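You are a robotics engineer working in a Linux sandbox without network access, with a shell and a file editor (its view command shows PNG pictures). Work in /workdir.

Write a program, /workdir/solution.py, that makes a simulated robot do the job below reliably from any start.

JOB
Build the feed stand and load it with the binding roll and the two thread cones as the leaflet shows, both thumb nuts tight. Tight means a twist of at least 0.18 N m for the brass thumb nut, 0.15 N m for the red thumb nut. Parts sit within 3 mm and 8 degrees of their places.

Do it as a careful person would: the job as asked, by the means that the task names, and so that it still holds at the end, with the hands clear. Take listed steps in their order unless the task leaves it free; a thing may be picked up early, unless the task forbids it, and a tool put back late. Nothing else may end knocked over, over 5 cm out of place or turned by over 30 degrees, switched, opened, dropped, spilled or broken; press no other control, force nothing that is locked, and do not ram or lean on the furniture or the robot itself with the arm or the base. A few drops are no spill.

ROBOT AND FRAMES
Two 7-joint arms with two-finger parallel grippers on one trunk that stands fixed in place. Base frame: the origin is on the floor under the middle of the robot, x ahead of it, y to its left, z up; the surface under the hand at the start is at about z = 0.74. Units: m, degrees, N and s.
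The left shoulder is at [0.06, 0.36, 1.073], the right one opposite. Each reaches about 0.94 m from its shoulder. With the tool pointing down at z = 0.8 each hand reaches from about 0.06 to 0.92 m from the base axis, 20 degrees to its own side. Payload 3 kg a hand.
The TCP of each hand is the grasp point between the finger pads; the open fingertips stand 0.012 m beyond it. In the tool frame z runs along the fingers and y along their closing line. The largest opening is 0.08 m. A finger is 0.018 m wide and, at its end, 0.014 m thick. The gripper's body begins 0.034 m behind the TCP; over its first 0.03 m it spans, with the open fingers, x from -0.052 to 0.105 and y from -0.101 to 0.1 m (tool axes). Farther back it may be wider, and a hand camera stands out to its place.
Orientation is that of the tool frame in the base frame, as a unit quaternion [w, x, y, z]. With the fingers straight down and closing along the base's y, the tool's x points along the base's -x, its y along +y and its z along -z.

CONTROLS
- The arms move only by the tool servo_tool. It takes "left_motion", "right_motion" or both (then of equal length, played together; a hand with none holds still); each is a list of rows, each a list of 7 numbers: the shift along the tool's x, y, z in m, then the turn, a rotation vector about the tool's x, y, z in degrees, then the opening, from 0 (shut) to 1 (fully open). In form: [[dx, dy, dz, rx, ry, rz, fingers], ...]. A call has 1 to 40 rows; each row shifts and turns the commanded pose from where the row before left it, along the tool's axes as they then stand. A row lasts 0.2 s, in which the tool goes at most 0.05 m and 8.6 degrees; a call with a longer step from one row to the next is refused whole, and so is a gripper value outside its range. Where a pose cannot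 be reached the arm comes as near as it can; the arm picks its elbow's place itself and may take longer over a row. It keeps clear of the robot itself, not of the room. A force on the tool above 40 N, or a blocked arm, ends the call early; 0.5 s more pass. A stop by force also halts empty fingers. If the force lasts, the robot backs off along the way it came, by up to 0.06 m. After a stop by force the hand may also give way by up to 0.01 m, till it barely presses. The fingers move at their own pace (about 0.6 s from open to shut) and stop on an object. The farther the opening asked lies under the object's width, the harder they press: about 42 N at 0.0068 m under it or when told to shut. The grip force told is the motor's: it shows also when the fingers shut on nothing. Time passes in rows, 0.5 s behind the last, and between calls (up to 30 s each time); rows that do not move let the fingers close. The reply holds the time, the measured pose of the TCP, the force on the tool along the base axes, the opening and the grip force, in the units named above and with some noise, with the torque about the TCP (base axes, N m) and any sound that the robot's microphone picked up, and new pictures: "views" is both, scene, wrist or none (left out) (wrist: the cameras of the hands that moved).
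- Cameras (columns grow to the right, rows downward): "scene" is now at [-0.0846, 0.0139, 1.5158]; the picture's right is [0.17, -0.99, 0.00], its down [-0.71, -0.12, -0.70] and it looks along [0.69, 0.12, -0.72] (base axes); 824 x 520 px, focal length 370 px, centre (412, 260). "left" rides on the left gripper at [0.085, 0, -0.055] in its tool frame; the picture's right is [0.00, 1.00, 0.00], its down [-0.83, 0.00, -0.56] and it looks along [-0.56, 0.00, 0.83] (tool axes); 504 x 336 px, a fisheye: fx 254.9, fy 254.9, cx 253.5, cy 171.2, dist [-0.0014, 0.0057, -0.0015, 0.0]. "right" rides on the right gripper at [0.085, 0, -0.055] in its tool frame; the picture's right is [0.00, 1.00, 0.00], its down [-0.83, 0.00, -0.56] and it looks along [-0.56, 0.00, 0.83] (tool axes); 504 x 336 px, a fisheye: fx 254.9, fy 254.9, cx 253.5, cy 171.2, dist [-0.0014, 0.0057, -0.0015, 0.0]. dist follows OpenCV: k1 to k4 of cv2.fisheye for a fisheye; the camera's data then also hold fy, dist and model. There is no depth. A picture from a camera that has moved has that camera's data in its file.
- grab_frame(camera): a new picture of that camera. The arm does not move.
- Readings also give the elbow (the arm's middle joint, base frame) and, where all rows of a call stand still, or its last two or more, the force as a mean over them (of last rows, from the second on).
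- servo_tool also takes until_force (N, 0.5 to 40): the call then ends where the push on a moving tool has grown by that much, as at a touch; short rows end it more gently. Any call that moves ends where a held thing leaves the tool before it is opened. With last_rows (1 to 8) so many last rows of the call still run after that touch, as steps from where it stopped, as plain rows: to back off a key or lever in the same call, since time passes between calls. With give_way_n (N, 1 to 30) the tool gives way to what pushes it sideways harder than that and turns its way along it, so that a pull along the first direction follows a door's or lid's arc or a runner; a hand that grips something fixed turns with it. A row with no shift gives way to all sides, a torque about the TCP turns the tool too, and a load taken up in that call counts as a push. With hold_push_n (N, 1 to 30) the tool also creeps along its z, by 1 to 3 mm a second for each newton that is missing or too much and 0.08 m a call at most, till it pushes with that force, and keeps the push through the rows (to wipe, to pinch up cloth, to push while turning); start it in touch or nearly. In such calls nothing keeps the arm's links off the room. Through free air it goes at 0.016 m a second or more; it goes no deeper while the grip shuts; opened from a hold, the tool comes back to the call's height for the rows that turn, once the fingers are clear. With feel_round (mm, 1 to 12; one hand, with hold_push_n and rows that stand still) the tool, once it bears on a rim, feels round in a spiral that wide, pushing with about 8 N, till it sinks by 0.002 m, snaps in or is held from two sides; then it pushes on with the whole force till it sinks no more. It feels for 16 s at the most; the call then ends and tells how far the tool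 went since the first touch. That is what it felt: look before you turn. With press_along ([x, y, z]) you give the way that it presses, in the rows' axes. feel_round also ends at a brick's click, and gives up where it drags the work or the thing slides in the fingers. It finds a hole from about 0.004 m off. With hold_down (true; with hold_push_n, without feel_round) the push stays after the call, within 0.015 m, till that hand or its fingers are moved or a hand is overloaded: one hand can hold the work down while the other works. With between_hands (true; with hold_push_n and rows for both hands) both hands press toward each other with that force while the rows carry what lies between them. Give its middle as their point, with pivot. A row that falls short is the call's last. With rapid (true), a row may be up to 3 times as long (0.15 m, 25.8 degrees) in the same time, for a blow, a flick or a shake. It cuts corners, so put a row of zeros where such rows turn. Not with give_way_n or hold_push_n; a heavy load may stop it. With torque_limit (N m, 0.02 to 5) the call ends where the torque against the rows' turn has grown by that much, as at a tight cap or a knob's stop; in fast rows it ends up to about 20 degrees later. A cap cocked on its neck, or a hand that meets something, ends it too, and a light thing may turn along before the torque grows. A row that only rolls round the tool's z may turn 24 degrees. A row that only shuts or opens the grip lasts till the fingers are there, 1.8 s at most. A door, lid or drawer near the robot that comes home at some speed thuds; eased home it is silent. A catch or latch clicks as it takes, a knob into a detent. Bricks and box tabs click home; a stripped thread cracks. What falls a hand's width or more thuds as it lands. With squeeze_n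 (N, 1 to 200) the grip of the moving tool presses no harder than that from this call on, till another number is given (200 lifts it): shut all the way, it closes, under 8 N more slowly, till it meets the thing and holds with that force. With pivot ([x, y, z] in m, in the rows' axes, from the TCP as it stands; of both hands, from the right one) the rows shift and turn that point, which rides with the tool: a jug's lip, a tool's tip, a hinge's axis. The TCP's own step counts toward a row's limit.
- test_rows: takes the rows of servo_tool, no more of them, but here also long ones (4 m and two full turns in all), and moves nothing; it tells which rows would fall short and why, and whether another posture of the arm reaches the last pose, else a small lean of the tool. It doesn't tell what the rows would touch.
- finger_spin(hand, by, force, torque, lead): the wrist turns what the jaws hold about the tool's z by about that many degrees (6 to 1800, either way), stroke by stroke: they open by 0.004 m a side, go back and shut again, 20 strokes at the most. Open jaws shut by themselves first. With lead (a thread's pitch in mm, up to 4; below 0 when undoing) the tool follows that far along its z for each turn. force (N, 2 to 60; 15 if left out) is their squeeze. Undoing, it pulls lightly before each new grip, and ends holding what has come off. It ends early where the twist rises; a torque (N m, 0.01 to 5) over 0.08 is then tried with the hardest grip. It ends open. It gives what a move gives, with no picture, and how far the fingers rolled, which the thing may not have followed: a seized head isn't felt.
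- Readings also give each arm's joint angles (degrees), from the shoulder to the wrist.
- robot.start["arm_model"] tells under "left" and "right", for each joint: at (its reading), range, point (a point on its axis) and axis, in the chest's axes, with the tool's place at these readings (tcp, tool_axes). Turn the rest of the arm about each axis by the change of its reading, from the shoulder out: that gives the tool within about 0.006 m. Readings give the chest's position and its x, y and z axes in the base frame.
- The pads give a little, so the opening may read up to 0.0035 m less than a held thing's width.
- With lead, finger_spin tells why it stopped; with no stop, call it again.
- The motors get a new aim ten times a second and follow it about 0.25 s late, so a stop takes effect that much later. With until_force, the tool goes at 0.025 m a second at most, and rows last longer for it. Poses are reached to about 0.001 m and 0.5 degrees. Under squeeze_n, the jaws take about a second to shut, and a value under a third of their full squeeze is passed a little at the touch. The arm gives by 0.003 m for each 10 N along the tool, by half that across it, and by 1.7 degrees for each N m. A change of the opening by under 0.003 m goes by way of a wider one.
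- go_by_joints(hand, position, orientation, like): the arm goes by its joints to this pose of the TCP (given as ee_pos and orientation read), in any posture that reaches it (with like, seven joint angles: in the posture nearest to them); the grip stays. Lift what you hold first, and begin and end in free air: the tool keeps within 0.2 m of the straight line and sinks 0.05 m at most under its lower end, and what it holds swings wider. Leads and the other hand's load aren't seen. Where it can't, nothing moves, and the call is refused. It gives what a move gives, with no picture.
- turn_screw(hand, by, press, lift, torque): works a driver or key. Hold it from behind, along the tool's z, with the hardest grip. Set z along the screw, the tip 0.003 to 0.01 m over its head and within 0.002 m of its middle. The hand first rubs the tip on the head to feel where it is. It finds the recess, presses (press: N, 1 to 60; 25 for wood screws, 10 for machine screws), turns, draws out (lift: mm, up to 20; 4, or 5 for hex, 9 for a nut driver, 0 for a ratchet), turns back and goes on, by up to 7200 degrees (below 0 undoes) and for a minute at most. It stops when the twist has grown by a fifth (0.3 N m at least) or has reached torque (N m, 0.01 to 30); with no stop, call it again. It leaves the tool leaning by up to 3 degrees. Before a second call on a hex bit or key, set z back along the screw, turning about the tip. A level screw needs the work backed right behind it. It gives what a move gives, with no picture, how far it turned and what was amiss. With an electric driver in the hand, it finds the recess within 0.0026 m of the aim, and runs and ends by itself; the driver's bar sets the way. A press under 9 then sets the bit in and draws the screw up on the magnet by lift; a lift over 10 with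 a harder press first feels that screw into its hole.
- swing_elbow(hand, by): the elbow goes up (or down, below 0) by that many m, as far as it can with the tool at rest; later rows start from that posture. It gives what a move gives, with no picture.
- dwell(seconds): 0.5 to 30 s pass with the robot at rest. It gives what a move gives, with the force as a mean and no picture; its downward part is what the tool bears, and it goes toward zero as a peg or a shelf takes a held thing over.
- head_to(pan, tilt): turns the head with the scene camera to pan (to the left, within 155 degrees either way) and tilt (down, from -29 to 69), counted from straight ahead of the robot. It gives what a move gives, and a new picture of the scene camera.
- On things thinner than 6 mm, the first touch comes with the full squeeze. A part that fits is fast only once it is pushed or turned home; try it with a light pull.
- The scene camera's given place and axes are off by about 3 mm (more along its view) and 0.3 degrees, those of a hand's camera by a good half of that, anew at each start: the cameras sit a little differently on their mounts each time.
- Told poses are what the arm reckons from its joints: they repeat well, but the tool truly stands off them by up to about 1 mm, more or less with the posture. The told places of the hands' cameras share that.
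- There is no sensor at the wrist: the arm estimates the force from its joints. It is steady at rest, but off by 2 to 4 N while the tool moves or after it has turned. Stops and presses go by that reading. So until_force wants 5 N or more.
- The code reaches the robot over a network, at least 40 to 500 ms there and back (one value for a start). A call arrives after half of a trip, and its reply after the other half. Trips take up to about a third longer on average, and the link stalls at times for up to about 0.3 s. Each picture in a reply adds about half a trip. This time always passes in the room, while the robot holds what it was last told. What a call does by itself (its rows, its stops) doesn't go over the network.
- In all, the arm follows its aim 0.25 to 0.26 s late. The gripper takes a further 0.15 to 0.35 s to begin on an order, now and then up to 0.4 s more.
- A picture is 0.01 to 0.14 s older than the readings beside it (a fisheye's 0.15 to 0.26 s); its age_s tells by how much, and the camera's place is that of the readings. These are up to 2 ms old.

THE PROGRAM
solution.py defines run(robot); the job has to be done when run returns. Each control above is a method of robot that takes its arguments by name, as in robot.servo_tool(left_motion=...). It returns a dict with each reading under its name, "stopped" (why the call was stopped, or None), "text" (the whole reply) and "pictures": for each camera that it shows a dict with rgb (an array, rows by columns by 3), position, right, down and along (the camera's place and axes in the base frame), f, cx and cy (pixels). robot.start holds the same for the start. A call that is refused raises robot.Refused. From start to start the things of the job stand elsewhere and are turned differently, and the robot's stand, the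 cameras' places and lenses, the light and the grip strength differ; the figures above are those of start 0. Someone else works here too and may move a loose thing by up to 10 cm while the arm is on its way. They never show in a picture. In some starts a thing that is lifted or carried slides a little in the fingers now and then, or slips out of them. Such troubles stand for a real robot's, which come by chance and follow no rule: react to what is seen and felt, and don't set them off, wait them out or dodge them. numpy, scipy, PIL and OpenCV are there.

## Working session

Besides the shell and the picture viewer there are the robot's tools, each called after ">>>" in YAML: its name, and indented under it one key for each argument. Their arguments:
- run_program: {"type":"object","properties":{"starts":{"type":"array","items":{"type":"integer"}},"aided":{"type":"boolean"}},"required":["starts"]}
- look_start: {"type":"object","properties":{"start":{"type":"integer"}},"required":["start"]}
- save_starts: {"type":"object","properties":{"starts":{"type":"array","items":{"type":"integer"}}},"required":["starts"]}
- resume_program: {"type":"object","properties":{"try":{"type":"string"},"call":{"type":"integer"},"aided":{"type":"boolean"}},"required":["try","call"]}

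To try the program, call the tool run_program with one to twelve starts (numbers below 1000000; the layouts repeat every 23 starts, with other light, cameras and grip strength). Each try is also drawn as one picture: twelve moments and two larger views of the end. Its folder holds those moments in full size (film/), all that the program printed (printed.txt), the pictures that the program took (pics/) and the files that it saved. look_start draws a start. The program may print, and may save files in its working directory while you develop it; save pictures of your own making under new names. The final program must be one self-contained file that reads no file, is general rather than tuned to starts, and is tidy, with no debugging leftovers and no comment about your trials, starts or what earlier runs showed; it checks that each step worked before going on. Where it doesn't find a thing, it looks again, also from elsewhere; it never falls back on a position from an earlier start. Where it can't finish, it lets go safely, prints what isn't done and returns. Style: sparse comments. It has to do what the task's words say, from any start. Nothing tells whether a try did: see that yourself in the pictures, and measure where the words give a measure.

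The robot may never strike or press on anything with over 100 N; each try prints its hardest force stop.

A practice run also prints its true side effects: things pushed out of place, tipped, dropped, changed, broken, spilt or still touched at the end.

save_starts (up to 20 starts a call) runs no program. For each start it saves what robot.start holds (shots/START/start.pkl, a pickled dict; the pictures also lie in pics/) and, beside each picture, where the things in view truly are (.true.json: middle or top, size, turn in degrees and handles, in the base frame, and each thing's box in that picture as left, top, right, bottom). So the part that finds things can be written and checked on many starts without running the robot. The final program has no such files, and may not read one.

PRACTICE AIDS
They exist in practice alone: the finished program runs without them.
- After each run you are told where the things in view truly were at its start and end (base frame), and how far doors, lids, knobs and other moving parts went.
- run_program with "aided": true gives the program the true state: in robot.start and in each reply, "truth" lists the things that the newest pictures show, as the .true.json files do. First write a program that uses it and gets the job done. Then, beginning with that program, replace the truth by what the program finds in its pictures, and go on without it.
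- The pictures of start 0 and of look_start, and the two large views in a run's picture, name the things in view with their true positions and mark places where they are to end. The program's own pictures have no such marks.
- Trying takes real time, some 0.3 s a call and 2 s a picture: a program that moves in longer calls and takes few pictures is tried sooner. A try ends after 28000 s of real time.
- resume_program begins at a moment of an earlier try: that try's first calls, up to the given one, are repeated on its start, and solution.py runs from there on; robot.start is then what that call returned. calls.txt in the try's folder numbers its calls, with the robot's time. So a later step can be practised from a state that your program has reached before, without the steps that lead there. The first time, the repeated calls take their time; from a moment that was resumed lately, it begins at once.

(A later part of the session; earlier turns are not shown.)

```bash
cd /workdir && cat src/a_geometry.py src/b_shapes.py
```

```text
"""Builds the feed stand from the kit on the table. Lengths are in mm and angles in degrees."""
from collections import namedtuple
from contextlib import contextmanager, suppress

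import cv2
import numpy as np
from scipy.spatial.transform import Rotation

UP = np.array([0., 0., 1.])
DOWN = np.diag([-1., 1., -1.])
inverse = np.linalg.inv


# ---------------------------------------------------------------- geometry

def turn(x=0., y=0., z=0.):
    return Rotation.from_rotvec([x, y, z], degrees=True).as_matrix()


def pose(place=(0, 0, 0), axes=np.eye(3)):
    T = np.eye(4)
    T[:3, :3], T[:3, 3] = axes, place
    return T


def apply(T, points):
    return np.asarray(points, float) @ T[:3, :3].T + T[:3, 3]


def shifted(T, by):
    return pose(T[:3, 3] + by, T[:3, :3])


def raised(T, by):
    return shifted(T, by * UP)


def spun(T, by):
    return T @ pose(axes=turn(z=by))


def unit(v):
    return v / np.maximum(np.linalg.norm(v, axis=-1, keepdims=True), 1e-9)


def dot(a, b):
    return (a * b).sum(-1)


def angle(a, b):
    return np.degrees(np.arccos(np.clip(dot(a, b), -1, 1)))


def swing(a, b):
    """Rotation vector of the shortest turn from direction a to direction b."""
    return unit(np.cross(a, b) + [1e-7, 0, 0]) * angle(a, b)


def tilt(T):
    return angle(T[:3, 2], UP)


def heading(v):
    return np.degrees(np.arctan2(v[1], v[0]))


def apart(a, b):
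    return np.hypot(a[0] - b[0], a[1] - b[1])


def grid(*axes):
    return np.stack(np.meshgrid(*axes, indexing='ij'), -1).reshape(-1, len(axes))


def ramp(x, zero, one):
    return np.clip((x - zero) / (one - zero), 0, 1)


def hidden(points, eye, columns):
    """Which points lie behind upright cylinders (x, y, radius, bottom, top), seen from the eye."""
    if not len(columns):
        return np.zeros(len(points), bool)
    ray = (eye - points)[:, None]
    rise = np.where(abs(ray[..., 2]) < 1e-3, 1e-3, ray[..., 2])
    a, b = ((columns[:, k] - points[:, None, 2]) / rise for k in (3, 4))
    first, last = np.maximum(np.minimum(a, b), 0), np.minimum(np.maximum(a, b), 1)
    to, flat = columns[:, :2] - points[:, None, :2], ray[..., :2]
    along = np.clip(dot(to, flat) / (dot(flat, flat) + 1e-9), first, last)
    return ((first < last) & (np.linalg.norm(to - along[..., None] * flat, axis=2) < columns[:, 2])).any(1)


# ---------------------------------------------------------------- shapes

RED, ORANGE, YELLOW, GREEN, BLUE, WOOD, BLACK, WHITE, STEEL, MAT, ANY = range(11)


class Shape:
    """A body of turned and square pieces, with its origin in the middle of its foot.

    edges: place, direction, normals of the two faces, rounding, colour. skin: place, normal, colour.
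    """

    def __init__(self):
        self.edges, self.skin = np.zeros((0, 14)), np.zeros((0, 7))
        self.walls, self.slabs = [], np.zeros((0, 5))
        self.round, self.solid_to = True, np.inf

    def _add(self, name, vectors, *numbers):
        rows = np.hstack(np.broadcast_arrays(*vectors))
        setattr(self, name, np.vstack([getattr(self, name), np.c_[rows, np.tile(numbers, (len(rows), 1))]]))

    def turned(self, colour, *profile, at=(0, 0)):
        """Adds a piece by its profile of (radius, height, rounding), from the top outward and down."""
        rounding = [(*corner, 0)[2] for corner in profile]
        profile, centre = np.array([corner[:2] for corner in profile], float), np.r_[at, 0]
        steps = np.diff(profile, axis=0)
        normals = unit(np.c_[-steps[:, 1], steps[:, 0]])

        def spokes(count):
            a = (np.arange(count) + 0.5) * 2 * np.pi / count
            return np.c_[np.cos(a), np.sin(a), 0 * a]

        for k, (r, z) in enumerate(profile[1:-1]):
            out = spokes(int(np.clip(3 * r + 0.5, 20, 72)))
            faces = [out * n[0] + UP * n[1] for n in normals[k:k + 2]]
            self._add('edges', [centre + out * r + UP * z, np.cross(UP, out), *faces], rounding[k + 1], colour)
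        for a, b, n in zip(profile, profile[1:], normals):
            length = np.linalg.norm(b - a)
            if n[0] > -0.5 and length > 2.5:
                for r, z in np.linspace(a, b, int(length / 20) + 3)[1:-1]:
                    out = spokes(12)
                    self._add('skin', [centre + out * r + UP * z, out * n[0] + UP * n[1]], colour)
            if n[0] > 0.5:
                if length > 5:
                    self.walls.append((centre, a, b, n, colour))
                cuts = np.linspace(a, b, int(length / 22) + 2)
                for top, foot in zip(cuts, cuts[1:]):
                    self.slabs = np.vstack([self.slabs, [*at, max(top[0], foot[0]), foot[1], top[1]]])
        self.round &= not any(at)
        return self

    def square(self, colour, width, length, foot, top, rounding=0, at=(0, 0), hole=False):
        centre, half, e = np.r_[at, (foot + top) / 2], np.array([width, length, top - foot]) / 2, np.eye(3)
        for k in range(3):
            i, j = (k + 1) % 3, (k + 2) % 3
            run = np.linspace(-0.85, 0.85, int(np.clip(half[k] / 2, 6, 36)))[:, None] * e[k]
            for a, b in grid([-1, 1], [-1, 1]):
                place, faces = centre + half * (run + a * e[i] + b * e[j]), [a * e[i], b * e[j]]
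                if not hole:
                    self._add('edges', [place, e[k], *faces], rounding, colour)
                elif faces[0][2] + faces[1][2] > 0:
                    self._add('edges', [place, e[k], UP, UP - sum(faces)], rounding, colour)
            if not hole and min(half[i], half[j]) * 15 > max(half[i], half[j]):
                spots = grid(*[np.linspace(-0.6, 0.6, int(np.clip(half[m] / 15, 2, 6))) for m in (i, j)]) @ e[[i, j]]
                for a in (-1, 1):
                    self._add('skin', [centre + half * (spots + a * e[k]), a * e[k]], colour)
        if not hole and width < 50:
            cuts = np.linspace(foot, top, int((top - foot) / 22) + 2)
            self.slabs = np.vstack([self.slabs] + [[*at, width / 2, a, b] for a, b in zip(cuts, cuts[1:])])
        self.round = False
        return self

    def outline(self, eye):
        """Edges seen from the eye: place, direction, outward side (zero for a crease), colour."""
        place, run, one, two, rounding, colour = np.split(self.edges, [3, 6, 9, 12, 13], axis=1)
        sight = unit(eye - place)
        front = np.c_[dot(one, sight), dot(two, sight)] > 0.02
        across, crease = unit(np.cross(run, sight)), front.all(1, keepdims=True)
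        out = across * np.sign(dot(across, one + two))[:, None] * ~crease
        place = place + rounding * (out + crease * unit(one + two) - (one + two) / (1 + dot(one, two))[:, None])
        found = [np.hstack([place, run, out, colour])[front.any(1)]]
        for centre, a, b, n, colour in self.walls:
            to = eye - centre
            reach = (a[0] - n[1] / n[0] * (to[2] - a[1])) / max(np.hypot(*to[:2]), 1e-6)
            if abs(reach) < 0.95:
                for side in np.arctan2(to[1], to[0]) + np.array([-1, 1]) * np.arccos(reach):
                    out = np.array([np.cos(side), np.sin(side), 0])
                    ends = [centre + out * r + UP * z for r, z in (a, b)]
                    line = np.linspace(*ends, int(np.clip(abs(a[1] - b[1]) / 2.5 + 0.1, 5, 24)) + 2)[1:-1]
                    rest = np.r_[unit(ends[0] - ends[1]), out * n[0] + UP * n[1], colour]
                    found.append(np.c_[line, np.tile(rest, (len(line), 1))])
        return self._unhidden(np.vstack(found), eye)

    def surface(self, eye):
        return self._unhidden(self.skin[dot(self.skin[:, 3:6], unit(eye - self.skin[:, :3])) > 0.25], eye)

    def _unhidden(self, rows, eye):
        lifted = rows[:, :3] + 1.5 * unit(eye - rows[:, :3])
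        return rows[~hidden(lifted, eye, self.cores)]

    def __add__(self, other):
        both = Shape()
        for name in ('edges', 'skin', 'slabs'):
            setattr(both, name, np.vstack([getattr(self, name), getattr(other, name)]))
        both.walls, both.round, both.solid_to = self.walls + other.walls, self.round and other.round, self.solid_to
        return both

    def columns(self, T):
        """Upright cylinders that enclose the body at this pose."""
        s, c = np.sin(np.radians(tilt(T))), abs(T[2, 2])
        half, r = (self.slabs[:, 4] - self.slabs[:, 3]) / 2, self.slabs[:, 2]
        middle = apply(T, np.c_[self.slabs[:, :2], self.slabs[:, 3] + half])
        rise = r * s + half * c
        return np.c_[middle[:, :2], np.hypot(r, half * s), middle[:, 2] - rise, middle[:, 2] + rise]

    def distance(self, points):
        x, y, r, foot, top = self.slabs.T
        beside = np.hypot(points[:, :1] - x, points[:, 1:2] - y) - r
        beyond = np.maximum(points[:, 2:] - top, foot - points[:, 2:])
        return np.hypot(np.maximum(beside, 0), np.maximum(beyond, 0)).min(1)

    @property
    def cores(self):
        return np.minimum(self.slabs * [1, 1, 0.85, 1, 1] - [0, 0, 0.5, 0, 0.5], [np.inf] * 4 + [self.solid_to])

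    @property
    def height(self):
        return self.edges[:, 2].max()

    @property
    def radius(self):
        return np.hypot(*self.edges[:, :2].T).max()

    @property
    def taper(self):
        return max([np.degrees(np.arcsin(n[1])) for _, a, b, n, _ in self.walls if a[1] - b[1] > 30], default=0)

    def rested(self, place, axes, level):
        """The pose with its middle over a place and its lowest point on a level."""
        T = pose(np.r_[place[:2], 0] - axes[:, 2] * self.height / 2, axes)
        return raised(T, level - apply(T, self.edges[:, :3])[:, 2].min())


def ring(colour, hole, radius, height, rounding):
    return Shape().turned(colour, (hole, height - 2), (hole, height), (radius, height, rounding), (radius, 0, rounding),
                          (hole, 0), (hole, 2))


def nut(colour, hole, flat, ridges, collar):
    return Shape().turned(colour, (hole, 12.3), (hole, 14.3), (hole + 1, 15.3), (flat, 15.3), (ridges, 13.7), (ridges, 3.8),
                          (collar, 3.8), (collar, 0), (hole, 0), (hole, 2))


def flange(colour, hub, flat, height):
    return Shape().turned(colour, (4.3, height - 2), (4.3, height), (flat, height), (hub, height - hub + flat), (hub, 3.5),
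                          (59.8, 3.5, 0.6), (59.8, 0, 0.6), (4.3, 0))


def plate():
    shape = Shape().turned(BLACK, (4.4, 0.5), (4.4, 3), (28, 3), (28, 8), (30, 8, 0.5), (30, 0, 0.8), (4.4, 0), (4.4, 0.5))
    shape.solid_to = 0
    return shape


def cone(colour):
    return (Shape().turned(colour, (12, 84), (14.5, 84), (17.5, 80), (26, 8), (22, 3))
            .turned(ANY, (10, 88), (10, 90), (12, 90), (12.5, 84)).turned(ANY, (22, 3), (22, 0), (19, 0), (19, 2)))


def guide():
    shape = Shape().square(BLACK, 20, 20, 0, 22, 0.8).turned(BLACK, (3.3, 20), (3.3, 22), (10, 22))
    for eye in ((-64, -49), (-64, 49)):
        shape.turned(WHITE, (2.5, 12), (2.5, 14), (6, 14), (6, 11), (2.5, 11), at=eye)
        shape.slabs = np.vstack([shape.slabs] + [[*np.multiply(eye, k), 2, 11, 14] for k in np.arange(0.2, 0.9, 0.09)])
    return shape


def base():
    shape = Shape().square(BLUE, 149.8, 340.1, 0, 12.1, 3)
    for at, radius, bright, top in ((SPINDLE, 4, 70, 86.1), (ROLLER_PIN, 3.05, 45.5, 47)):
        shape.turned(ANY, (0, top), (radius, top, 1.2), (radius, bright), (0, bright), at=at)
        shape.turned(BLUE, (radius, bright - 2), (radius, 12), at=at)
    for at in SOCKETS:
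        shape.turned(BLUE, (3.95, 28), (3.95, 29.6, 0.3), (11.75, 29.6, 0.75), (11.75, 12), at=at)
    shape.square(BLUE, 24.25, 24.25, 12, 42, 0.35, MAST_SOCKET)
    return shape.square(BLUE, 12.9, 12.9, 12, 42, 0.3, MAST_SOCKET, hole=True)


SPINDLE, ROLLER_PIN, MAST_SOCKET = (-0.1, 100), (-56.2, 29.9), (45.85, -71.35)
SOCKETS = [(-18.4, -22.5), (-18.4, -120.65)]

SHAPES = {
    'base': base(),
    'mat': Shape().square(MAT, 336, 878, 11, 12),
    'peg': Shape().turned(WOOD, (0, 0), (7.5, 0), (7.5, -9), (0, -9)),
    'cup': Shape().turned(WOOD, (4.3, 14), (4.3, 16), (10.3, 16), (10.3, 0), (0, 0)),
    'block': Shape().square(WOOD, 26, 26, 0, 28),
    'yellow flange': flange(YELLOW, 15, 14, 17.5),
    'white flange': flange(WHITE, 19.2, 17, 15.4),
    'roll': (Shape().turned(BLACK, (23, 25), (48, 25, 2), (48, 0, 2), (23, 0))
             .turned(WOOD, (20, 22), (20, 25), (23, 25), (30, 25))),
    'red cone': cone(RED),
    'black cone': cone(BLACK),
    'pad': ring(ORANGE, 4.35, 25.5, 8.2, 1.3),
    'washer': ring(RED, 4.7, 24.85, 4.3, 0.65),
    'plate': plate(),
    'roller': Shape().turned(GREEN, (3.45, 28), (3.45, 30.2), (10.8, 30.2, 0.6), (10.8, 28, 0.6), (8, 28), (8, 2.2),
                             (10.8, 2.2, 0.6), (10.8, 0, 0.6), (3.45, 0), (3.45, 2)),
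    'holder': Shape().turned(WHITE, (4.1, 38), (4.1, 40.5), (11.4, 40.5), (13.5, 38), (17.4, 0), (4.1, 0), (4.1, 2)),
    'brass nut': nut(YELLOW, 4.3, 14.45, 15.55, 13.1),
    'red nut': nut(RED, 3.2, 11.5, 12.65, 10.3),
    'guide': guide(),
    'mast': Shape().square(ANY, 12, 12, 0, 168, 0.5).turned(ANY, (0, 180.5), (3, 180.5, 1), (3, 168)),
    'pin': Shape().turned(ANY, (0, 84), (4.05, 84, 1), (4.05, 0, 1), (0, 0)),
    'spring': ring(ANY, 5.7, 7.65, 16.1, 1.9),
}
```

```bash
cd /workdir && cat src/e_arm.py src/f_plan.py
```

```text
# ---------------------------------------------------------------- arms

class Trouble(Exception):
    """A step did not go as planned."""


def packed(low, high, radius):
    """Spheres that fill a box."""
    lines = [np.linspace(a + radius, b - radius, round((b - a - 2 * radius) / (1.4 * radius)) + 1) for a, b in zip(low, high)]
    return grid(*lines, [radius + 0.5])


HAND = np.vstack([packed((-22, -101, -54), (22, 101, -34), 10), packed((-28, -101, -106), (28, 101, -44), 22),
                  packed((-54, -19, -82), (-26, 19, -42), 12), packed((22, -21, -100), (108, 21, -40), 14),
                  grid([0], [0], [-140, -190, -240], [56])])
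REST_JOINTS, LINK_BEADS = [7, 2, -8, 114, 0, 64, -1], 9


def hand_beads(opening):
    z = np.array([9.5, 4, -2, -9, -16, -23, -30])
    inner, outer = np.interp(z, [-34, -6], [12, 0]) + 2.5, np.interp(z, [-24, -6, 12], [29, 16, 14]) - 2.5
    finger = [(x, opening / 2 + y, h, 2.5) for h, *ys in zip(z, inner, outer) for y in ys for x in (-6.5, 0, 6.5)]
    return np.vstack([finger, np.multiply(finger, [1, -1, 1, 1]), HAND])


def carried(tools, beads):
    places = beads[:, :3] @ tools[:, :3, :3].transpose(0, 2, 1) + tools[:, None, :3, 3]
    return np.dstack([places, np.broadcast_to(beads[:, 3], places.shape[:2])])


def tool_at(place, yaw=0.):
    return pose(place, turn(z=yaw) @ DOWN)


class Arm:
    def __init__(self, robot, side):
        self.robot, self.side, self.sign = robot, side, 1 if side == 'left' else -1
        self.shoulder = np.array([60, 360 * self.sign, 1073.])
        self.rest = tool_at((590, 370 * self.sign, 1120))
        self.mount, self.mat_colour = np.eye(4), None
        self.held = self.hold = self.grip_width = None
        self.bumps = []
        self.read(robot.start)
        self.opening = self.width

    def read(self, reply):
        self.reply, self.width = reply, 1000 * reply[self.side + '_opening']
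        axes = Rotation.from_quat(np.roll(reply[self.side + '_orientation'], -1)).as_matrix()
        self.tool = pose(1000 * np.array(reply[self.side + '_ee_pos']), axes)
        self.force, self.moment, self.joints = (np.array(reply[self.side + name]) for name in ('_ft_force', '_moment', '_joint angles'))
        if self.held:
            self.held.T = self.tool @ self.hold

    def posture(self, tools):
        """For an arm in one plane with the tool: wrist, direction of the forearm, last joint, and a cost of the reach."""
        along = tools[:, :3, 2]
        knuckle = tools[:, :3, 3] - 210 * along
        across = unit(np.cross(along, knuckle - self.shoulder))
        ahead = np.cross(across, along)
        wrist = knuckle - 88 * ahead
        line, stretch = unit(wrist - self.shoulder), np.linalg.norm(wrist - self.shoulder, axis=1)
        droop = 0.211 + np.arccos(np.clip((stretch ** 2 + 393 ** 2 - 327 ** 2) / (2 * stretch * 393), -1, 1))[:, None]
        forearm = np.cos(droop) * line + np.sin(droop) * np.cross(line, across)
        roll = -np.degrees(np.arctan2(dot(ahead, tools[:, :3, 1]), -dot(ahead, tools[:, :3, 0])))
        roll = (roll + 45 * self.sign + 180) % 360 - 180
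        bend = angle(line, along) - np.degrees(droop[:, 0]) - 20 * ramp(stretch, 680, 620)
        twist = angle(across, unit(np.cross(line, UP)))
        wound = abs(roll) + 25 * ramp(twist, 20, 55)
        over = -self.sign * tools[:, 1, 3]
        cost = (ramp(stretch, 675, 715) + ramp(bend, 15, 0) + ramp(twist, 15, 55) + ramp(wound, 100, 148) / 2
                + ramp(over, 120, 260))
        for bump in self.bumps:
            alike = (tools[:, :3, :3] * bump[:3, :3]).sum((1, 2)) > 2.75
            cost += 4 * (alike & (np.linalg.norm(tools[:, :3, 3] - bump[:3, 3], axis=1) < 70))
        within = (stretch < 715) & (bend > 0) & (twist < 55) & (wound < 148) & (over < 260)
        return wrist, forearm, roll - 45 * self.sign, np.where(within, cost, np.inf)

    def beads(self, tools, opening):
        """Spheres round the hand, wrist, forearm and elbow at each of these poses. Rolling the hand swings the elbow."""
        wrist, forearm, roll, _ = self.posture(tools)
        inward = self.sign * unit(np.cross(wrist - self.shoulder, -tools[:, :3, 2]))
        links = [np.c_[wrist - back * forearm + aside * inward, 66 + 25 * abs(inward[:, 2])]
                 for back, aside in grid([0, 70, 140, 210], [0, 68])]
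        elbow = wrist - 384 * forearm
        elbow[:, 1] -= 0.003 * (elbow[:, 0] - self.shoulder[0]) * roll
        links.append(np.c_[elbow, np.full(len(tools), 115)])
        return np.hstack([carried(tools, hand_beads(opening)), np.stack(links, 1)])

    def coordinates(self, T):
        """Place, lean and yaw, with the yaw counted within the range of the last joint."""
        lean = swing(-UP, T[:3, 2])
        yaw = heading((turn(*-lean) @ T[:3, :3] @ DOWN)[:, 0])
        near = heading(T[:3, 3] - self.shoulder) + self.posture(T[None])[2][0]
        return np.r_[T[:3, 3], lean[:2], (yaw - near + 180) % 360 - 180 + near]

    def line(self, start, end, step=45.):
        a, b = self.coordinates(start), self.coordinates(end)
        count = int(max(np.linalg.norm((b - a)[:3]) / step, np.linalg.norm((b - a)[3:]) / 8)) + 1
        return [pose(q[:3], turn(*q[3:5]) @ turn(z=q[5]) @ DOWN) for q in np.linspace(a, b, count + 1)[1:]]

    def call(self, control, **arguments):
        try:
            self.read(getattr(self.robot, control)(**arguments))
        except self.robot.Refused as reason:
            raise Trouble(f'the {self.side} arm refused a move: {reason}')

    @property
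    def swivel(self):
        """How far the elbow has drifted round from where the last joint's angle would have it."""
        return abs(self.joints[2] + 0.18 * self.joints[6] - REST_JOINTS[2])

    def unswivel(self):
        self.call('go_by_joints', hand=self.side, position=list(self.rest[:3, 3] / 1000), orientation=[0, 0, 1, 0],
                  like=REST_JOINTS)
        log('follow', self, [self.rest], {})

    def follow(self, poses, views='none', **options):
        """Runs through the poses, one row each. Tells whether it got to the end without a stop."""
        while poses:
            part, poses = poses[:40], poses[40:]
            changes = [inverse(a) @ b for a, b in zip([self.tool] + part, part)]
            rows = [[*map(float, c[:3, 3] / 1000), *map(float, Rotation.from_matrix(c[:3, :3]).as_rotvec(degrees=True)),
                     float(np.clip(self.opening / 80, 0, 1))] for c in changes]
            self.call('servo_tool', **{self.side + '_motion': rows}, views='none' if poses else views, **options)
            log('follow', self, part, options)
            if self.held and ('left the tool' in str(self.reply['stopped']) or self.width < self.grip_width - 7):
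                thing, self.held = self.held, None
                thing.lose()
                raise Trouble(f'the {thing.name} slipped out of the fingers')
            if self.reply['stopped']:
                return False
        return True

    def move(self, *ends, step=45., look=False):
        """Goes through free air, and takes a picture at the end if asked to."""
        poses = []
        for start, end in zip((self.tool,) + ends, ends):
            poses += self.line(start, end, step) + [end]
        if not self.follow(poses + poses[-1:] * 2 * look, 'wrist' if look else 'none'):
            self.bumps.append(self.tool)
            raise Trouble(f'the {self.side} arm was stopped: {self.reply["stopped"]}')
        if np.linalg.norm(self.tool[:3, 3] - ends[-1][:3, 3]) > 8:
            raise Trouble(f'the {self.side} arm fell short')
        return self.view(self.reply) if look else None

    def feel(self, end, step, force):
        """Goes slowly toward a pose until it touches something. Tells how much of the way is left."""
        self.follow(self.line(self.tool, end, step), until_force=force)
        return np.linalg.norm(self.tool[:3, 3] - end[:3, 3])

    def roll(self, by, rate, pitch=0., rests=0):
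        """Turns the hand about its own axis, sinking as on a thread."""
        angles = np.linspace(0, by, int(np.ceil(abs(by) / rate)) + 1)[1:]
        poses = [raised(spun(self.tool, a), -pitch * a / 360) for a in angles]
        self.follow(poses + poses[-1:] * rests)

    def fingers(self, opening, **options):
        self.opening = opening
        self.follow([self.tool] * 3, **options)

    def view(self, reply):
        view = View(reply['pictures'][self.side], self.tool, self.width, self.mount, self.mat_colour)
        self.mat_colour = view.mat_colour
        log('view', self, view)
        return view

# ---------------------------------------------------------------- planning

# Width between the fingers, squeeze, and grips: height on the part and how far it lies beyond the grasp point.
GRASPS = {
    'washer': (50, 15, [(2, 6), (3, 10.5)]), 'pad': (50.6, 12, [(4, 5), (5, 9.5)]), 'plate': (60, 20, [(4, 5), (5, 9.5)]),
    'white flange': (38, 25, [(9, 8), (11.5, 8.5)]), 'yellow flange': (30, 25, [(10, 6.5), (13, 8)]),
    'roller': (16, 20, [(16, 2)]), 'spring': (16, 12, [(8, 6)]), 'roll': (30, 40, [(25, 0)]),
    'brass nut': (31, 20, [(7.5, 8), (10.5, 9.5)]), 'red nut': (25, 20, [(7.5, 8), (10.5, 9.5)]),
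    'pin': (8, 25, [(70, 0), (50, 9.5)]), 'mast': (12, 40, [(158, 0), (115, 6)]), 'guide': (20, 25, [(19, 2)]),
    'holder': (29, 20, [(33, 0), (29, 4), (36, 6)]), 'red cone': (37, 25, [(80, 0), (62, 0)]), 'black cone': (37, 25, [(80, 0), (62, 0)]),
}
PITCHES = (0, 10, 18, 26, 33, 39, 45, 53, 62, 70, 77, 90, 100, 110, 117, 124, 135)
FINGER_ROOM, HOVER, ROLL_WALL, ROLL_ASIDE, HUB_HEIGHT = 11, 50, 33, 14, 12

Grip = namedtuple('Grip', 'tool width cost')
Plan = namedtuple('Plan', 'cost arm thing grip tool goal')
NO_PLAN = Plan(np.inf, *[None] * 5)


class Goal:
    """A place for a part, given in the frame of its host. The part meets its post `entry` above that place."""

    def __init__(self, host, offset, entry=0., kind='mat', step=None):
        self.host, self.offset, self.entry, self.kind, self.step = host, offset, entry, kind, step

    @property
    def T(self):
        return self.host.T @ self.offset if self.host else self.offset

    @property
    def seat(self):
        return raised(self.T, -HUB_HEIGHT * (self.kind == 'hub'))

    def height(self, thing):
        return thing.T[2, 3] - self.seat[2, 3]


def spins(thing, rolls=False):
    """The turns about its own axis that leave a part as it is, or that the fingers undo if it rolls."""
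    step = {'guide': 360, 'mast': 10 if rolls else 90}.get(thing.name, 10)
    return np.array([pose(axes=turn(z=a)) for a in range(0, 360, step)])


def grips(thing):
    width, _, heights = GRASPS[thing.name]
    lying, found = thing.lying, []
    for rank, (height, beyond) in enumerate(heights + [(thing.shape.height / 2, 8)] * int(lying)):
        for pitch, yaw in grid(sorted({*PITCHES, *np.negative(PITCHES)}), [0, 180] if thing.name == 'guide' else [0]):
            for aside in (-ROLL_WALL, ROLL_WALL) if thing.name == 'roll' else [0]:
                lean = np.radians(abs(abs(pitch) - tilt(thing.T)))
                if lean < 1 and not (lying and height > thing.shape.height / 2 + 40):
                    least = 12 - (width / 2 - 1.8 - 9 * np.sin(lean)) / np.cos(lean) if lying else 0
                    tool = pose(UP * height, turn(z=yaw) @ turn(y=pitch) @ DOWN) @ pose((0, aside, -max(beyond, least)))
                    found.append(Grip(tool, width, 0.3 * rank + abs(pitch) / 20 + 0.3 * (pitch != 0)))
    if lying and thing.shape.height < 60:
        found.append(Grip(pose(UP * thing.shape.height / 2, turn(x=90)) @ pose((0, 0, -4)), thing.shape.height, 3))
    return sorted(found, key=lambda grip: grip.cost)


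def way_out(T):
    return T[:3, 2] if tilt(T) < 60 else UP


def backed(tools, by):
    tools = tools.copy()
    tools[:, :3, 3] += by
    return tools


def crowding(gaps, least, enough):
    return np.where(gaps < least, np.inf, 3 * ramp(gaps, enough, least) ** 2)


class Planner:
    """Chooses arms, grips and ways that are in reach and touch nothing."""

    def __init__(self, bench, arms):
        self.bench, self.arms = bench, arms

    def gaps(self, beads, *but):
        walls = (self.bench.wall_distance(beads[..., :3]) - beads[..., 3]).min(-1)
        return np.minimum(self.bench.room(beads, self.bench.things(*but)), walls)

    def ground(self, beads):
        return (self.bench.ground_distance(beads[..., :3]) - beads[..., 3]).min(-1)

    def strain(self, arm, tools, opening, *but):
        """The cost of being at these poses."""
        beads = arm.beads(tools, opening)
        return arm.posture(tools)[3] + crowding(self.gaps(beads, *but), 2.5, 12) + crowding(self.ground(beads), 1.5, 3)

    def picking(self, arm, thing, grip):
        """The cost and tool pose of the best way to take a thing with this grip."""
        tools, opening = thing.T @ spins(thing, thing.lying) @ grip.tool, grip.width + FINGER_ROOM
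        costs = arm.posture(tools)[3]
        for back in (0, 12, 28, 50, 80):
            left = np.flatnonzero(costs < np.inf)
            if len(left):
                poses = backed(tools[left], back * way_out(thing.T))
                costs[left] = np.maximum(costs[left], self.strain(arm, poses, opening, thing))
                if thing.name != 'roll':
                    costs[left[self.bench.room(arm.beads(poses, opening), [thing]) < 1.2]] = np.inf
        return grip.cost + costs.min(), tools[costs.argmin()]

    def placing(self, arm, thing, tool, width, goal):
        """The cost, the part's pose from the goal, and the height to let go at, for a tool posed so on the part."""
        turns = spins(thing)
        if goal.kind == 'hub':
            toward = unit(tool[:3, 1] * dot(tool[:3, 1], tool[:3, 3]) * [1, 1, 0])
            turns = np.vstack([turns @ pose(3 * toward + side * ROLL_ASIDE * np.cross(UP, toward)) for side in (-1, 1)])
        tools, opening = goal.T @ turns @ tool, width + FINGER_ROOM
        costs, heights = arm.posture(tools)[3], np.zeros(len(tools))
        if goal.kind == 'thread' and angle(tool[:3, 2], -UP) > 3:
            return np.inf, None, 0
        left, but = np.flatnonzero(costs < np.inf), [thing] + [self.bench.base] * (goal.kind == 'hub')
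        while len(left):
            beads = arm.beads(backed(tools[left], heights[left, None] * UP), opening)
            short = np.maximum(2 - self.gaps(beads, *but), 0.5 - self.ground(beads))
            left, short = left[short > 0], short[short > 0]
            heights[left] += np.maximum(short, 1.5)
            costs[heights > max(goal.entry - 10, 0)] = np.inf
            left = left[costs[left] < np.inf]
        for back in (9, 25, 50, goal.entry + HOVER):
            left = np.flatnonzero(costs < np.inf)
            if len(left):
                poses = backed(tools[left], np.minimum(heights[left, None] + back, goal.entry + HOVER) * UP)
                costs[left] = np.maximum(costs[left], self.strain(arm, poses, opening, *but))
        if goal.kind == 'hub':
            costs += self.strain(arm, goal.T @ np.array([pusher(T[:3, 3], 60) for T in turns]), 60, thing)
        if goal.kind == 'thread':
            costs += abs(arm.posture(tools)[2] + 45 * arm.sign - 120) / 60
        costs += heights / 30
        return costs.min(), turns[costs.argmin()], heights[costs.argmin()]

    def direct(self, thing, goal, picks, limit=np.inf):
        """The best plan that takes a thing to a goal in one go. picks keeps what was worked out for taking it."""
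        best = NO_PLAN._replace(cost=limit)
        for k, grip in enumerate(grips(thing)):
            for arm in self.arms:
                if grip.cost < best.cost - 0.3:
                    if (arm, k) not in picks:
                        picks[arm, k] = self.picking(arm, thing, grip)
                    cost, tool = picks[arm, k]
                    if cost < best.cost:
                        cost += self.placing(arm, thing, grip.tool, grip.width, goal)[0]
                    if cost < best.cost:
                        best = Plan(cost, arm, thing, grip, tool, goal)
        return best if best.arm else NO_PLAN

    def spots(self, thing, toward):
        """Free places on the mat for a part, the best first."""
        bench = self.bench
        places = apply(bench.mat, grid(np.arange(-140, 101, 10), np.arange(-400, 401, 10), [MAT_TOP - TABLE_TOP]))
        columns = bench.screens(thing)
        room = (np.linalg.norm(places[:, None, :2] - columns[:, :2], axis=2) - columns[:, 2]).min(1)
        room = np.minimum(room, box_distance(places, bench.base.T, [*-BASE_HALF, 0], [*BASE_HALF, 12])) - thing.shape.radius
        edge = np.array([bench.inside_mat(place)[0] for place in places]) - thing.shape.radius
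        costs = crowding(room, 15, 50) + crowding(edge, 3, 20) + apart(places.T, toward) / 150
        for _ in range(5):
            if costs.min() < np.inf:
                place = places[costs.argmin()]
                yield Goal(None, pose(place, bench.mat[:3, :3])), crowding(room[costs.argmin()], 15, 50)
                costs[apart(places.T, place) < 70] = np.inf

    def plan(self, thing, goal, depth=2):
        """The next move for a part: to its goal, or to a place from where it is easier to handle."""
        picks = {}
        best = self.direct(thing, goal, picks)
        detour = 8 if thing.name in (*RODS, 'guide', 'spring') else 2.5

        def better(stop, extra, depth):
            plan = self.direct(thing, stop, picks, best.cost - extra)
            if plan.arm:
                with self.bench.supposing({thing: stop.T}):
                    plan = plan._replace(cost=plan.cost + extra + self.plan(thing, goal, depth).cost)
            return min(best, plan, key=first)

        if depth and best.cost > detour + 0.5:
            for stop, cost in self.spots(thing, goal.T[:3, 3]):
                best = better(stop, detour + cost, 0)
        if depth > 1 and best.cost > 14 and thing.lying:
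            for stop, cost in self.spots(thing, thing.middle - [280, 0, 0]):
                for yaw in (90, -90, 60, -60, 120, -120, 30, -30, 0):
                    T = thing.shape.rested(stop.T[:3, 3], turn(z=yaw) @ turn(y=90 + thing.shape.taper), MAT_TOP)
                    if best.cost > 19:
                        best = better(Goal(None, T), detour + cost, 1)
        return best

    def graspable(self, thing, moves):
        """Whether a thing could be taken once parts had been moved to these poses, or away."""
        with self.bench.supposing(moves):
            return any(self.picking(arm, thing, grip)[0] < 5 + grip.cost for grip in grips(thing) for arm in self.arms)

    def aside(self, thing, needed, moves):
        """A plan that sets a thing down before the base so that the needed one can be taken."""
        picks = {}
        for stop, _ in self.spots(thing, apply(self.bench.base.T, [-BASE_HALF[0] - 45, 0, 0])):
            plan = self.direct(thing, stop, picks)
            if plan.arm and self.graspable(needed, {**moves, thing: stop.T}):
                return plan
        return NO_PLAN

    def clearing(self, thing, loose):
        """A plan that moves one of the fewest parts that keep the hand from a thing."""
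        away = {part: None for part in loose if apart(part.middle, thing.middle) < 300}
        if not self.graspable(thing, away):
            return NO_PLAN
        for part in sorted(away, key=lambda part: -apart(part.middle, thing.middle)):
            fewer = {other: None for other in away if other is not part}
            if self.graspable(thing, fewer):
                away = fewer
        return min([NO_PLAN] + [self.aside(part, thing, away) for part in away], key=first)

    def next_move(self, things, goal):
        """The move for one of these like parts, or first for a part that is in its way or would be shut in by it."""
        plan = min((self.plan(thing, goal) for thing in things), key=first)
        loose = [part for part in self.bench.parts if not part.seated and part.T is not None and part not in things]
        if not plan.arm:
            return min((self.clearing(thing, loose) for thing in things), key=first)
        for part in loose if plan.goal is goal else ():
            if apart(part.middle, goal.T[:3, 3]) < 250 and not part.standing and not self.graspable(part, {plan.thing: goal.T}):
                rescue = self.aside(part, part, {plan.thing: goal.T})
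                if rescue.arm:
                    return rescue
        return plan

    def lookout(self, arm, tool, out):
        """A pose from which the camera sees the place of a grasp from another side."""
        choices = grid([70, 110, 150], [70, -70, 40, -40, 0])
        tools = np.array([spun(shifted(tool, back * out), roll) for back, roll in choices])
        beads = arm.beads(tools, 80)
        costs = arm.posture(tools)[3] + crowding(self.gaps(beads), 2.5, 30) + (choices[:, 0] - abs(choices[:, 1])) / 40
        return tools[costs.argmin()]

    def route(self, arm, end):
        """The lowest arch to a pose that keeps clear of all that is known and over any loose part, if need be off the wall."""
        start, best = arm.tool, (-np.inf, None)
        load = arm.held and np.c_[apply(arm.hold, arm.held.shape.edges[::5, :3]), np.ones(len(arm.held.shape.edges[::5]))]
        near = apart(start[:3, 3], end[:3, 3]) < 40
        limits = [np.inf] + [self.bench.free_y] * int(max(start[1, 3], end[1, 3]) > self.bench.free_y)
        for height, limit in grid(np.arange(min(start[2, 3], end[2, 3]) - 30 * near, 1120, 15), limits):
            tops = [raised(T, max(height - T[2, 3], 0)) for T in (start, end)]
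            corners = [start, tops[0], *[shifted(T, [0, min(limit - T[1, 3], 0), 0]) for T in tops], tops[1], end]
            corners = [b for a, b in zip(corners, corners[1:]) if not np.allclose(a, b)] or [end]
            poses = np.array([start] + sum([arm.line(a, b, 20) for a, b in zip([start] + corners, corners)], []))
            hand, links = np.split(arm.beads(poses, max(arm.opening, arm.width)), [-LINK_BEADS], axis=1)
            if arm.held:
                hand = np.hstack([hand, carried(poses, load)])
            away = np.minimum(*[apart(poses[:, :3, 3].T, T[:3, 3]) for T in (start, end)])
            if (hand[away > 30, :, 2] < 855).any() or np.isinf(arm.posture(poses)[3][away > 30]).any():
                continue
            spare = min((gaps - np.minimum(min(gaps[0], gaps[-1], 20) - 1 + away, 20)).min()
                        for gaps in (self.gaps(hand, arm.held), self.gaps(links, arm.held)))
            best = max(best, (spare, corners), key=first)
            if spare >= 0:
                break
        if best[0] < -14:
            raise Trouble(f'no clear way for the {arm.side} arm')
        return best[1]


def pusher(aside, distance):
    """The open hand, from the top of the hub, behind a roll that lies so far aside."""
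    return tool_at(distance * unit(aside * [1, 1, 0]) + UP * 16, heading(aside) + 180)
```

```bash
cd /workdir && cat src/h_job.py
```

```text
# ---------------------------------------------------------------- the job

# Each step: the part, its post, the height of its foot over the base's foot, and the height at which it meets the post.
Step = namedtuple('Step', 'name post foot entry')
STEPS = [Step(*step) for step in [
    ('roller', ROLLER_PIN, 12, 47), ('washer', SPINDLE, 12, 86), ('white flange', SPINDLE, 16, 86),
    ('roll', SPINDLE, 31, 86), ('yellow flange', SPINDLE, 44, 86), ('spring', SPINDLE, 61, 86),
    ('brass nut', SPINDLE, 76.9, 85),
    *[(name, socket, *heights) for name, *heights in (('pin', 12, 29.6), ('plate', 30, 96), ('pad', 33, 96), ('holder', 41, 96))
      for socket in SOCKETS],
    ('black cone', SOCKETS[0], 41, 96), ('red cone', SOCKETS[1], 41, 96),
    ('mast', MAST_SOCKET, 12, 42), ('guide', MAST_SOCKET, 162, 180), ('red nut', MAST_SOCKET, 184.2, 192)]]
THREADS = {'brass nut': (1.25, 0.18), 'red nut': (1.0, 0.15)}  # pitch, and the least twist in N m
TRIES = 10


class Job:
    def __init__(self, robot):
        self.bench, self.arms = Bench(), [Arm(robot, side) for side in ('left', 'right')]
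        self.planner = Planner(self.bench, self.arms)
        self.eyes = Eyes(self.bench, self.arms, self.planner)

    def pick(self, plan):
        """Takes a part as planned, unless it turns out to lie otherwise."""
        arm, thing, eyes = plan.arm, plan.thing, self.eyes
        on_part, out = inverse(thing.T) @ plan.tool, way_out(thing.T)
        arm.opening, views = plan.grip.width + FINGER_ROOM, []
        for lookout in (self.planner.lookout(arm, plan.tool, out), None):
            views.append(eyes.travel(arm, shifted(thing.T @ on_part, 28 * out) if lookout is None else lookout, look=True))
            if not eyes.inspect(thing, views):
                thing.lose()
            if eyes.watch(views[-1]) or thing.T is None:
                return False
            change = inverse(plan.tool) @ thing.T @ on_part
            if np.linalg.norm(change[:3, 3]) > 5 or tilt(change) > 6:
                return False
        tool = thing.T @ on_part
        arm.move(shifted(tool, 20 * out))
        if arm.feel(tool, 4, 10) > 2.5 and arm.feel(tool, 2, 10) > 2.5:
            arm.bumps.append(arm.tool)
            raise Trouble(f'the fingers met something at the {thing.name}')
        arm.fingers(0, squeeze_n=GRASPS[thing.name][1])
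        log('grip', arm, plan)
        if abs(arm.width - plan.grip.width) > 6.5:
            raise Trouble(f'the fingers missed the {thing.name}')
        rise = max(45, thing.goal.entry - thing.goal.height(thing) + 25 if thing.goal else 0)
        self.bench.lift(thing)
        arm.held, arm.grip_width, thing.goal = thing, max(plan.grip.width, arm.width), None
        arm.hold = shifted(inverse(plan.grip.tool), (inverse(arm.tool) @ tool)[:3, 3] * [1, 0, 1])
        arm.move(shifted(arm.tool, rise * out), step=12)
        return True

    def lower(self, arm, goal):
        """Brings the held part onto its goal, down to where it can be let go."""
        thing, misses = arm.held, 0
        for _ in range(7):
            cost, spin, release = self.planner.placing(arm, thing, inverse(arm.hold), arm.grip_width, goal)
            if cost == np.inf or misses > 2:
                break

            def at(height, nudge=0):
                aside = turn(z=nudge) @ [0.7 * (misses + 1) * bool(nudge), 0, 0]
                return shifted(goal.T @ spin @ inverse(arm.hold), aside + height * way_out(goal.T))

            view = self.eyes.travel(arm, at(goal.entry + HOVER), look=True)
            moved = self.eyes.inspect_hold(arm, view)
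            if goal.host:
                self.eyes.inspect_host(goal, [view])
            if moved > 3:
                continue
            for nudge in ([0], [0, 90, 180, 270, 360], [45, 135, 225, 315])[misses]:
                arm.move(at(goal.entry + 6, nudge))
                log('aim', arm, goal)
                if goal.kind in ('mat', 'thread'):
                    left = arm.feel(at(goal.entry - 2, nudge), 1.2, 6)
                    log('touch', arm, left)
                    if left < 4.5 or goal.kind == 'mat':
                        return spin
                    continue
                left = arm.feel(at(goal.entry - 6, nudge), 1.2, 7)
                log('entry', arm, left)
                if left < 2:
                    arm.feel(at(release + 4), 5, 9)
                    left = arm.feel(at(release - (release == 0)), 1.5, 8)
                    log('down', arm, left)
                    return spin
            misses += 1
        raise Trouble(f'the {thing.name} would not go to its place')

    def let_go(self, arm):
        arm.held = None
        arm.fingers(arm.grip_width + FINGER_ROOM)

    def put(self, arm, goal):
        thing = arm.held
        spin = self.lower(arm, goal)
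        if goal.kind == 'thread':
            return self.screw(arm, goal)
        self.let_go(arm)
        clear = max(goal.T[2, 3] + goal.entry + 25 - thing.T[2, 3], 0) + 20
        thing.T = goal.T @ spin
        try:
            arm.move(raised(arm.tool, 20), step=10)
            view = arm.move(raised(arm.tool, clear), look=True)
            if goal.kind == 'hub':
                view = self.centre_roll(arm, goal, spin[:3, 3])
            if not (self.eyes.on_post(thing, goal, [view], 0) and thing.seated if goal.host else self.eyes.inspect(thing, [view])):
                raise Trouble(f'the {thing.name} does not sit in its place')
        except Trouble:
            thing.lose()
            raise

    def centre_roll(self, arm, goal, aside):
        """Pushes the roll with two fingers till it drops over the hub."""
        arm.opening = 60
        self.eyes.travel(arm, raised(goal.T @ pusher(aside, 72), 60))
        arm.move(goal.T @ pusher(aside, 72), step=15)
        arm.feel(goal.T @ pusher(aside, 52), 3, 9)
        left = arm.feel(goal.T @ pusher(aside, 45), 1.2, 8)
        log('push', arm, left)
        return arm.move(goal.T @ pusher(aside, 54), raised(goal.T @ pusher(aside, 54), 85), step=25, look=True)

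    def stroke(self, arm, start, squeeze, by, rate, pitch=0., stages=1):
        """Grips, turns clockwise, lets go and winds back. The fingers slip once the nut holds. Tells the most twist felt."""
        arm.move(start)
        arm.fingers(0, squeeze_n=squeeze)
        gripped, moments = arm.width > arm.grip_width - 6, []
        for _ in range(stages):
            arm.roll(by / stages, rate, pitch, 3 * (stages > 1))
            moments.append(arm.moment[2])
        log('stroke', arm, squeeze)
        self.let_go(arm)
        twist = np.ptp(moments + [arm.moment[2]])
        log('twist', _r(np.subtract(moments, arm.moment[2]), 2), arm.moment) if stages > 1 else None
        arm.roll(arm.coordinates(arm.tool)[5] - arm.coordinates(start)[5], 20)
        if not gripped:
            raise Trouble('the nut has left its post')
        return twist

    def screw(self, arm, goal):
        """Runs the nut down with a light grip till it sinks no more, then tightens it with a firm one."""
        nut, axes, reach = arm.held, arm.tool[:3, :3], arm.hold[2, 3]
        (pitch, tight), height, arm.held = THREADS[nut.name], min(goal.height(nut), goal.entry), None

        def at(height):
            return pose(goal.T[:3, 3] + goal.T[:3, 2] * (max(height, 0) + reach), axes)

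        def measure(above):
            view = arm.move(at(height + above), look=True)
            self.eyes.inspect_host(goal, [view])
            if not self.eyes.on_post(nut, goal, [view], goal.entry + 3):
                raise Trouble(f'the {nut.name} is not on its post')
            return goal.height(nut)

        try:
            for _ in range(7):
                count = 3 if height > 3.5 else 2
                for level in height - np.arange(count) * pitch * 2 / 3:
                    self.stroke(arm, at(level), 11, 240, 20 if count == 3 else 12, pitch)
                before, height = height, measure(25)
                if before - height < 0.5 * pitch and height < 3.5:
                    break
            else:
                raise Trouble(f'the {nut.name} does not go down')
            twists = []
            while len(twists) < 2 or max(twists) < tight:
                if len(twists) > 3:
                    raise Trouble(f'the {nut.name} does not get tight')
                twists.append(self.stroke(arm, at(height), 30, 75, 5, stages=5))
            measure(25)
            arm.move(at(height + 45))
        except Trouble:
            nut.lose()
            raise
        nut.seated = True

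    def screw_on(self, nut, goal):
        """Goes on with a nut that is already on its thread."""
        grip = grips(nut)[0]
        _, spin, arm = min(((*self.planner.placing(arm, nut, grip.tool, grip.width, goal)[:2], arm) for arm in self.arms), key=first)
        if spin is None:
            raise Trouble(f'the {nut.name} is out of reach')
        arm.opening, arm.grip_width, arm.hold = grip.width + FINGER_ROOM, grip.width, inverse(grip.tool)
        self.eyes.inspect_host(goal, [self.eyes.travel(arm, raised(goal.T @ spin @ grip.tool, goal.height(nut) + 25), look=True)])
        arm.held = nut
        self.screw(arm, goal)

    def set_down(self, arm):
        """Puts the held part on a free place of the mat, upright if that can be done."""
        thing = arm.held
        arm.follow(arm.line(arm.tool, raised(arm.tool, 40), 15))
        for spot, _ in self.planner.spots(thing, arm.tool[:3, 3]):
            with suppress(Trouble):
                self.put(arm, spot)
            if not arm.held:
                return
        for spot, _ in self.planner.spots(thing, arm.tool[:3, 3]):
            with suppress(Trouble):
                end = thing.shape.rested(spot.T[:3, 3], thing.T[:3, :3], MAT_TOP) @ inverse(arm.hold)
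                self.eyes.travel(arm, raised(end, 30))
                arm.feel(raised(end, -10), 2, 6)
                thing.lose()
                return self.let_go(arm)

    def recover(self):
        """Frees the hands after a step has gone wrong."""
        for arm in self.arms:
            if arm.held:
                self.set_down(arm)
            if not arm.held and apart(arm.tool[:3, 3], arm.rest[:3, 3]) > 20:
                arm.fingers(min(max(arm.opening, arm.width + FINGER_ROOM), 80))
                arm.follow(arm.line(arm.tool, raised(arm.tool, max(30, 900 - arm.tool[2, 3])), 15))

    def undone(self):
        done = [part.goal.step for part in self.bench.parts if part.seated]
        return [step for step in STEPS if step not in done]

    def goal(self, step):
        kind = 'hub' if step.name == 'roll' else 'thread' if step.name in THREADS else 'post'
        for part in self.bench.parts:
            if part.seated and part.name in RODS and part.goal.step.post == step.post:
                return Goal(part, pose(UP * (step.foot - part.goal.step.foot)), step.entry - step.foot, kind, step)
        return Goal(self.bench.base, pose((*step.post, step.foot)), step.entry - step.foot, kind, step)

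    def missing(self, step):
        return [part for part in self.bench.parts if part.T is None and (part.name == step.name or part.last is not None)]

    def advance(self, step):
        """Makes the next move toward a step of the leaflet."""
        goal, parts = self.goal(step), self.bench.parts
        for part in self.missing(step):
            taken = any(other.goal and other.goal.step == step for other in parts)
            self.eyes.seek(part, goal if part.name == step.name and not taken else None)
        if self.missing(step) or step not in self.undone():
            return
        things = [part for part in parts if part.name == step.name and not part.seated]
        things = [part for part in things if part.goal] or things
        if goal.kind == 'thread' and things[0].goal:
            return self.screw_on(things[0], goal)
        plan = self.planner.next_move(things, goal)
        log('plan', step.name, plan, goal)
        if not plan.arm:
            things[0].lose()
            raise Trouble(f'there is no way to take the {step.name}')
        try:
            if self.pick(plan):
                self.put(plan.arm, plan.goal)
        except Trouble:
            if not plan.arm.held:
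                plan.thing.lose()
            raise

    def build(self):
        tries = dict.fromkeys(STEPS, 0)
        try:
            self.eyes.survey()
            while steps := self.undone():
                tries[steps[0]] += 1
                if tries[steps[0]] > TRIES or any(arm.held for arm in self.arms):
                    raise Trouble(f'the {steps[0].name} could not be fitted')
                try:
                    self.advance(steps[0])
                except Trouble as trouble:
                    print(f'Trying again: {trouble}.')
                    log('trouble', self)
                    with suppress(Trouble):
                        self.recover()
            print('The feed stand is built and loaded, and both thumb nuts are tight.')
        except Trouble as trouble:
            print(f'Stopped: {trouble}. Not fitted: {", ".join(step.name for step in self.undone())}.')
        for arm in self.arms:
            with suppress(Trouble):
                arm.move(raised(arm.tool, max(0, 1020 - arm.tool[2, 3])), arm.rest)


def run(robot):
    Job(robot).build()
```

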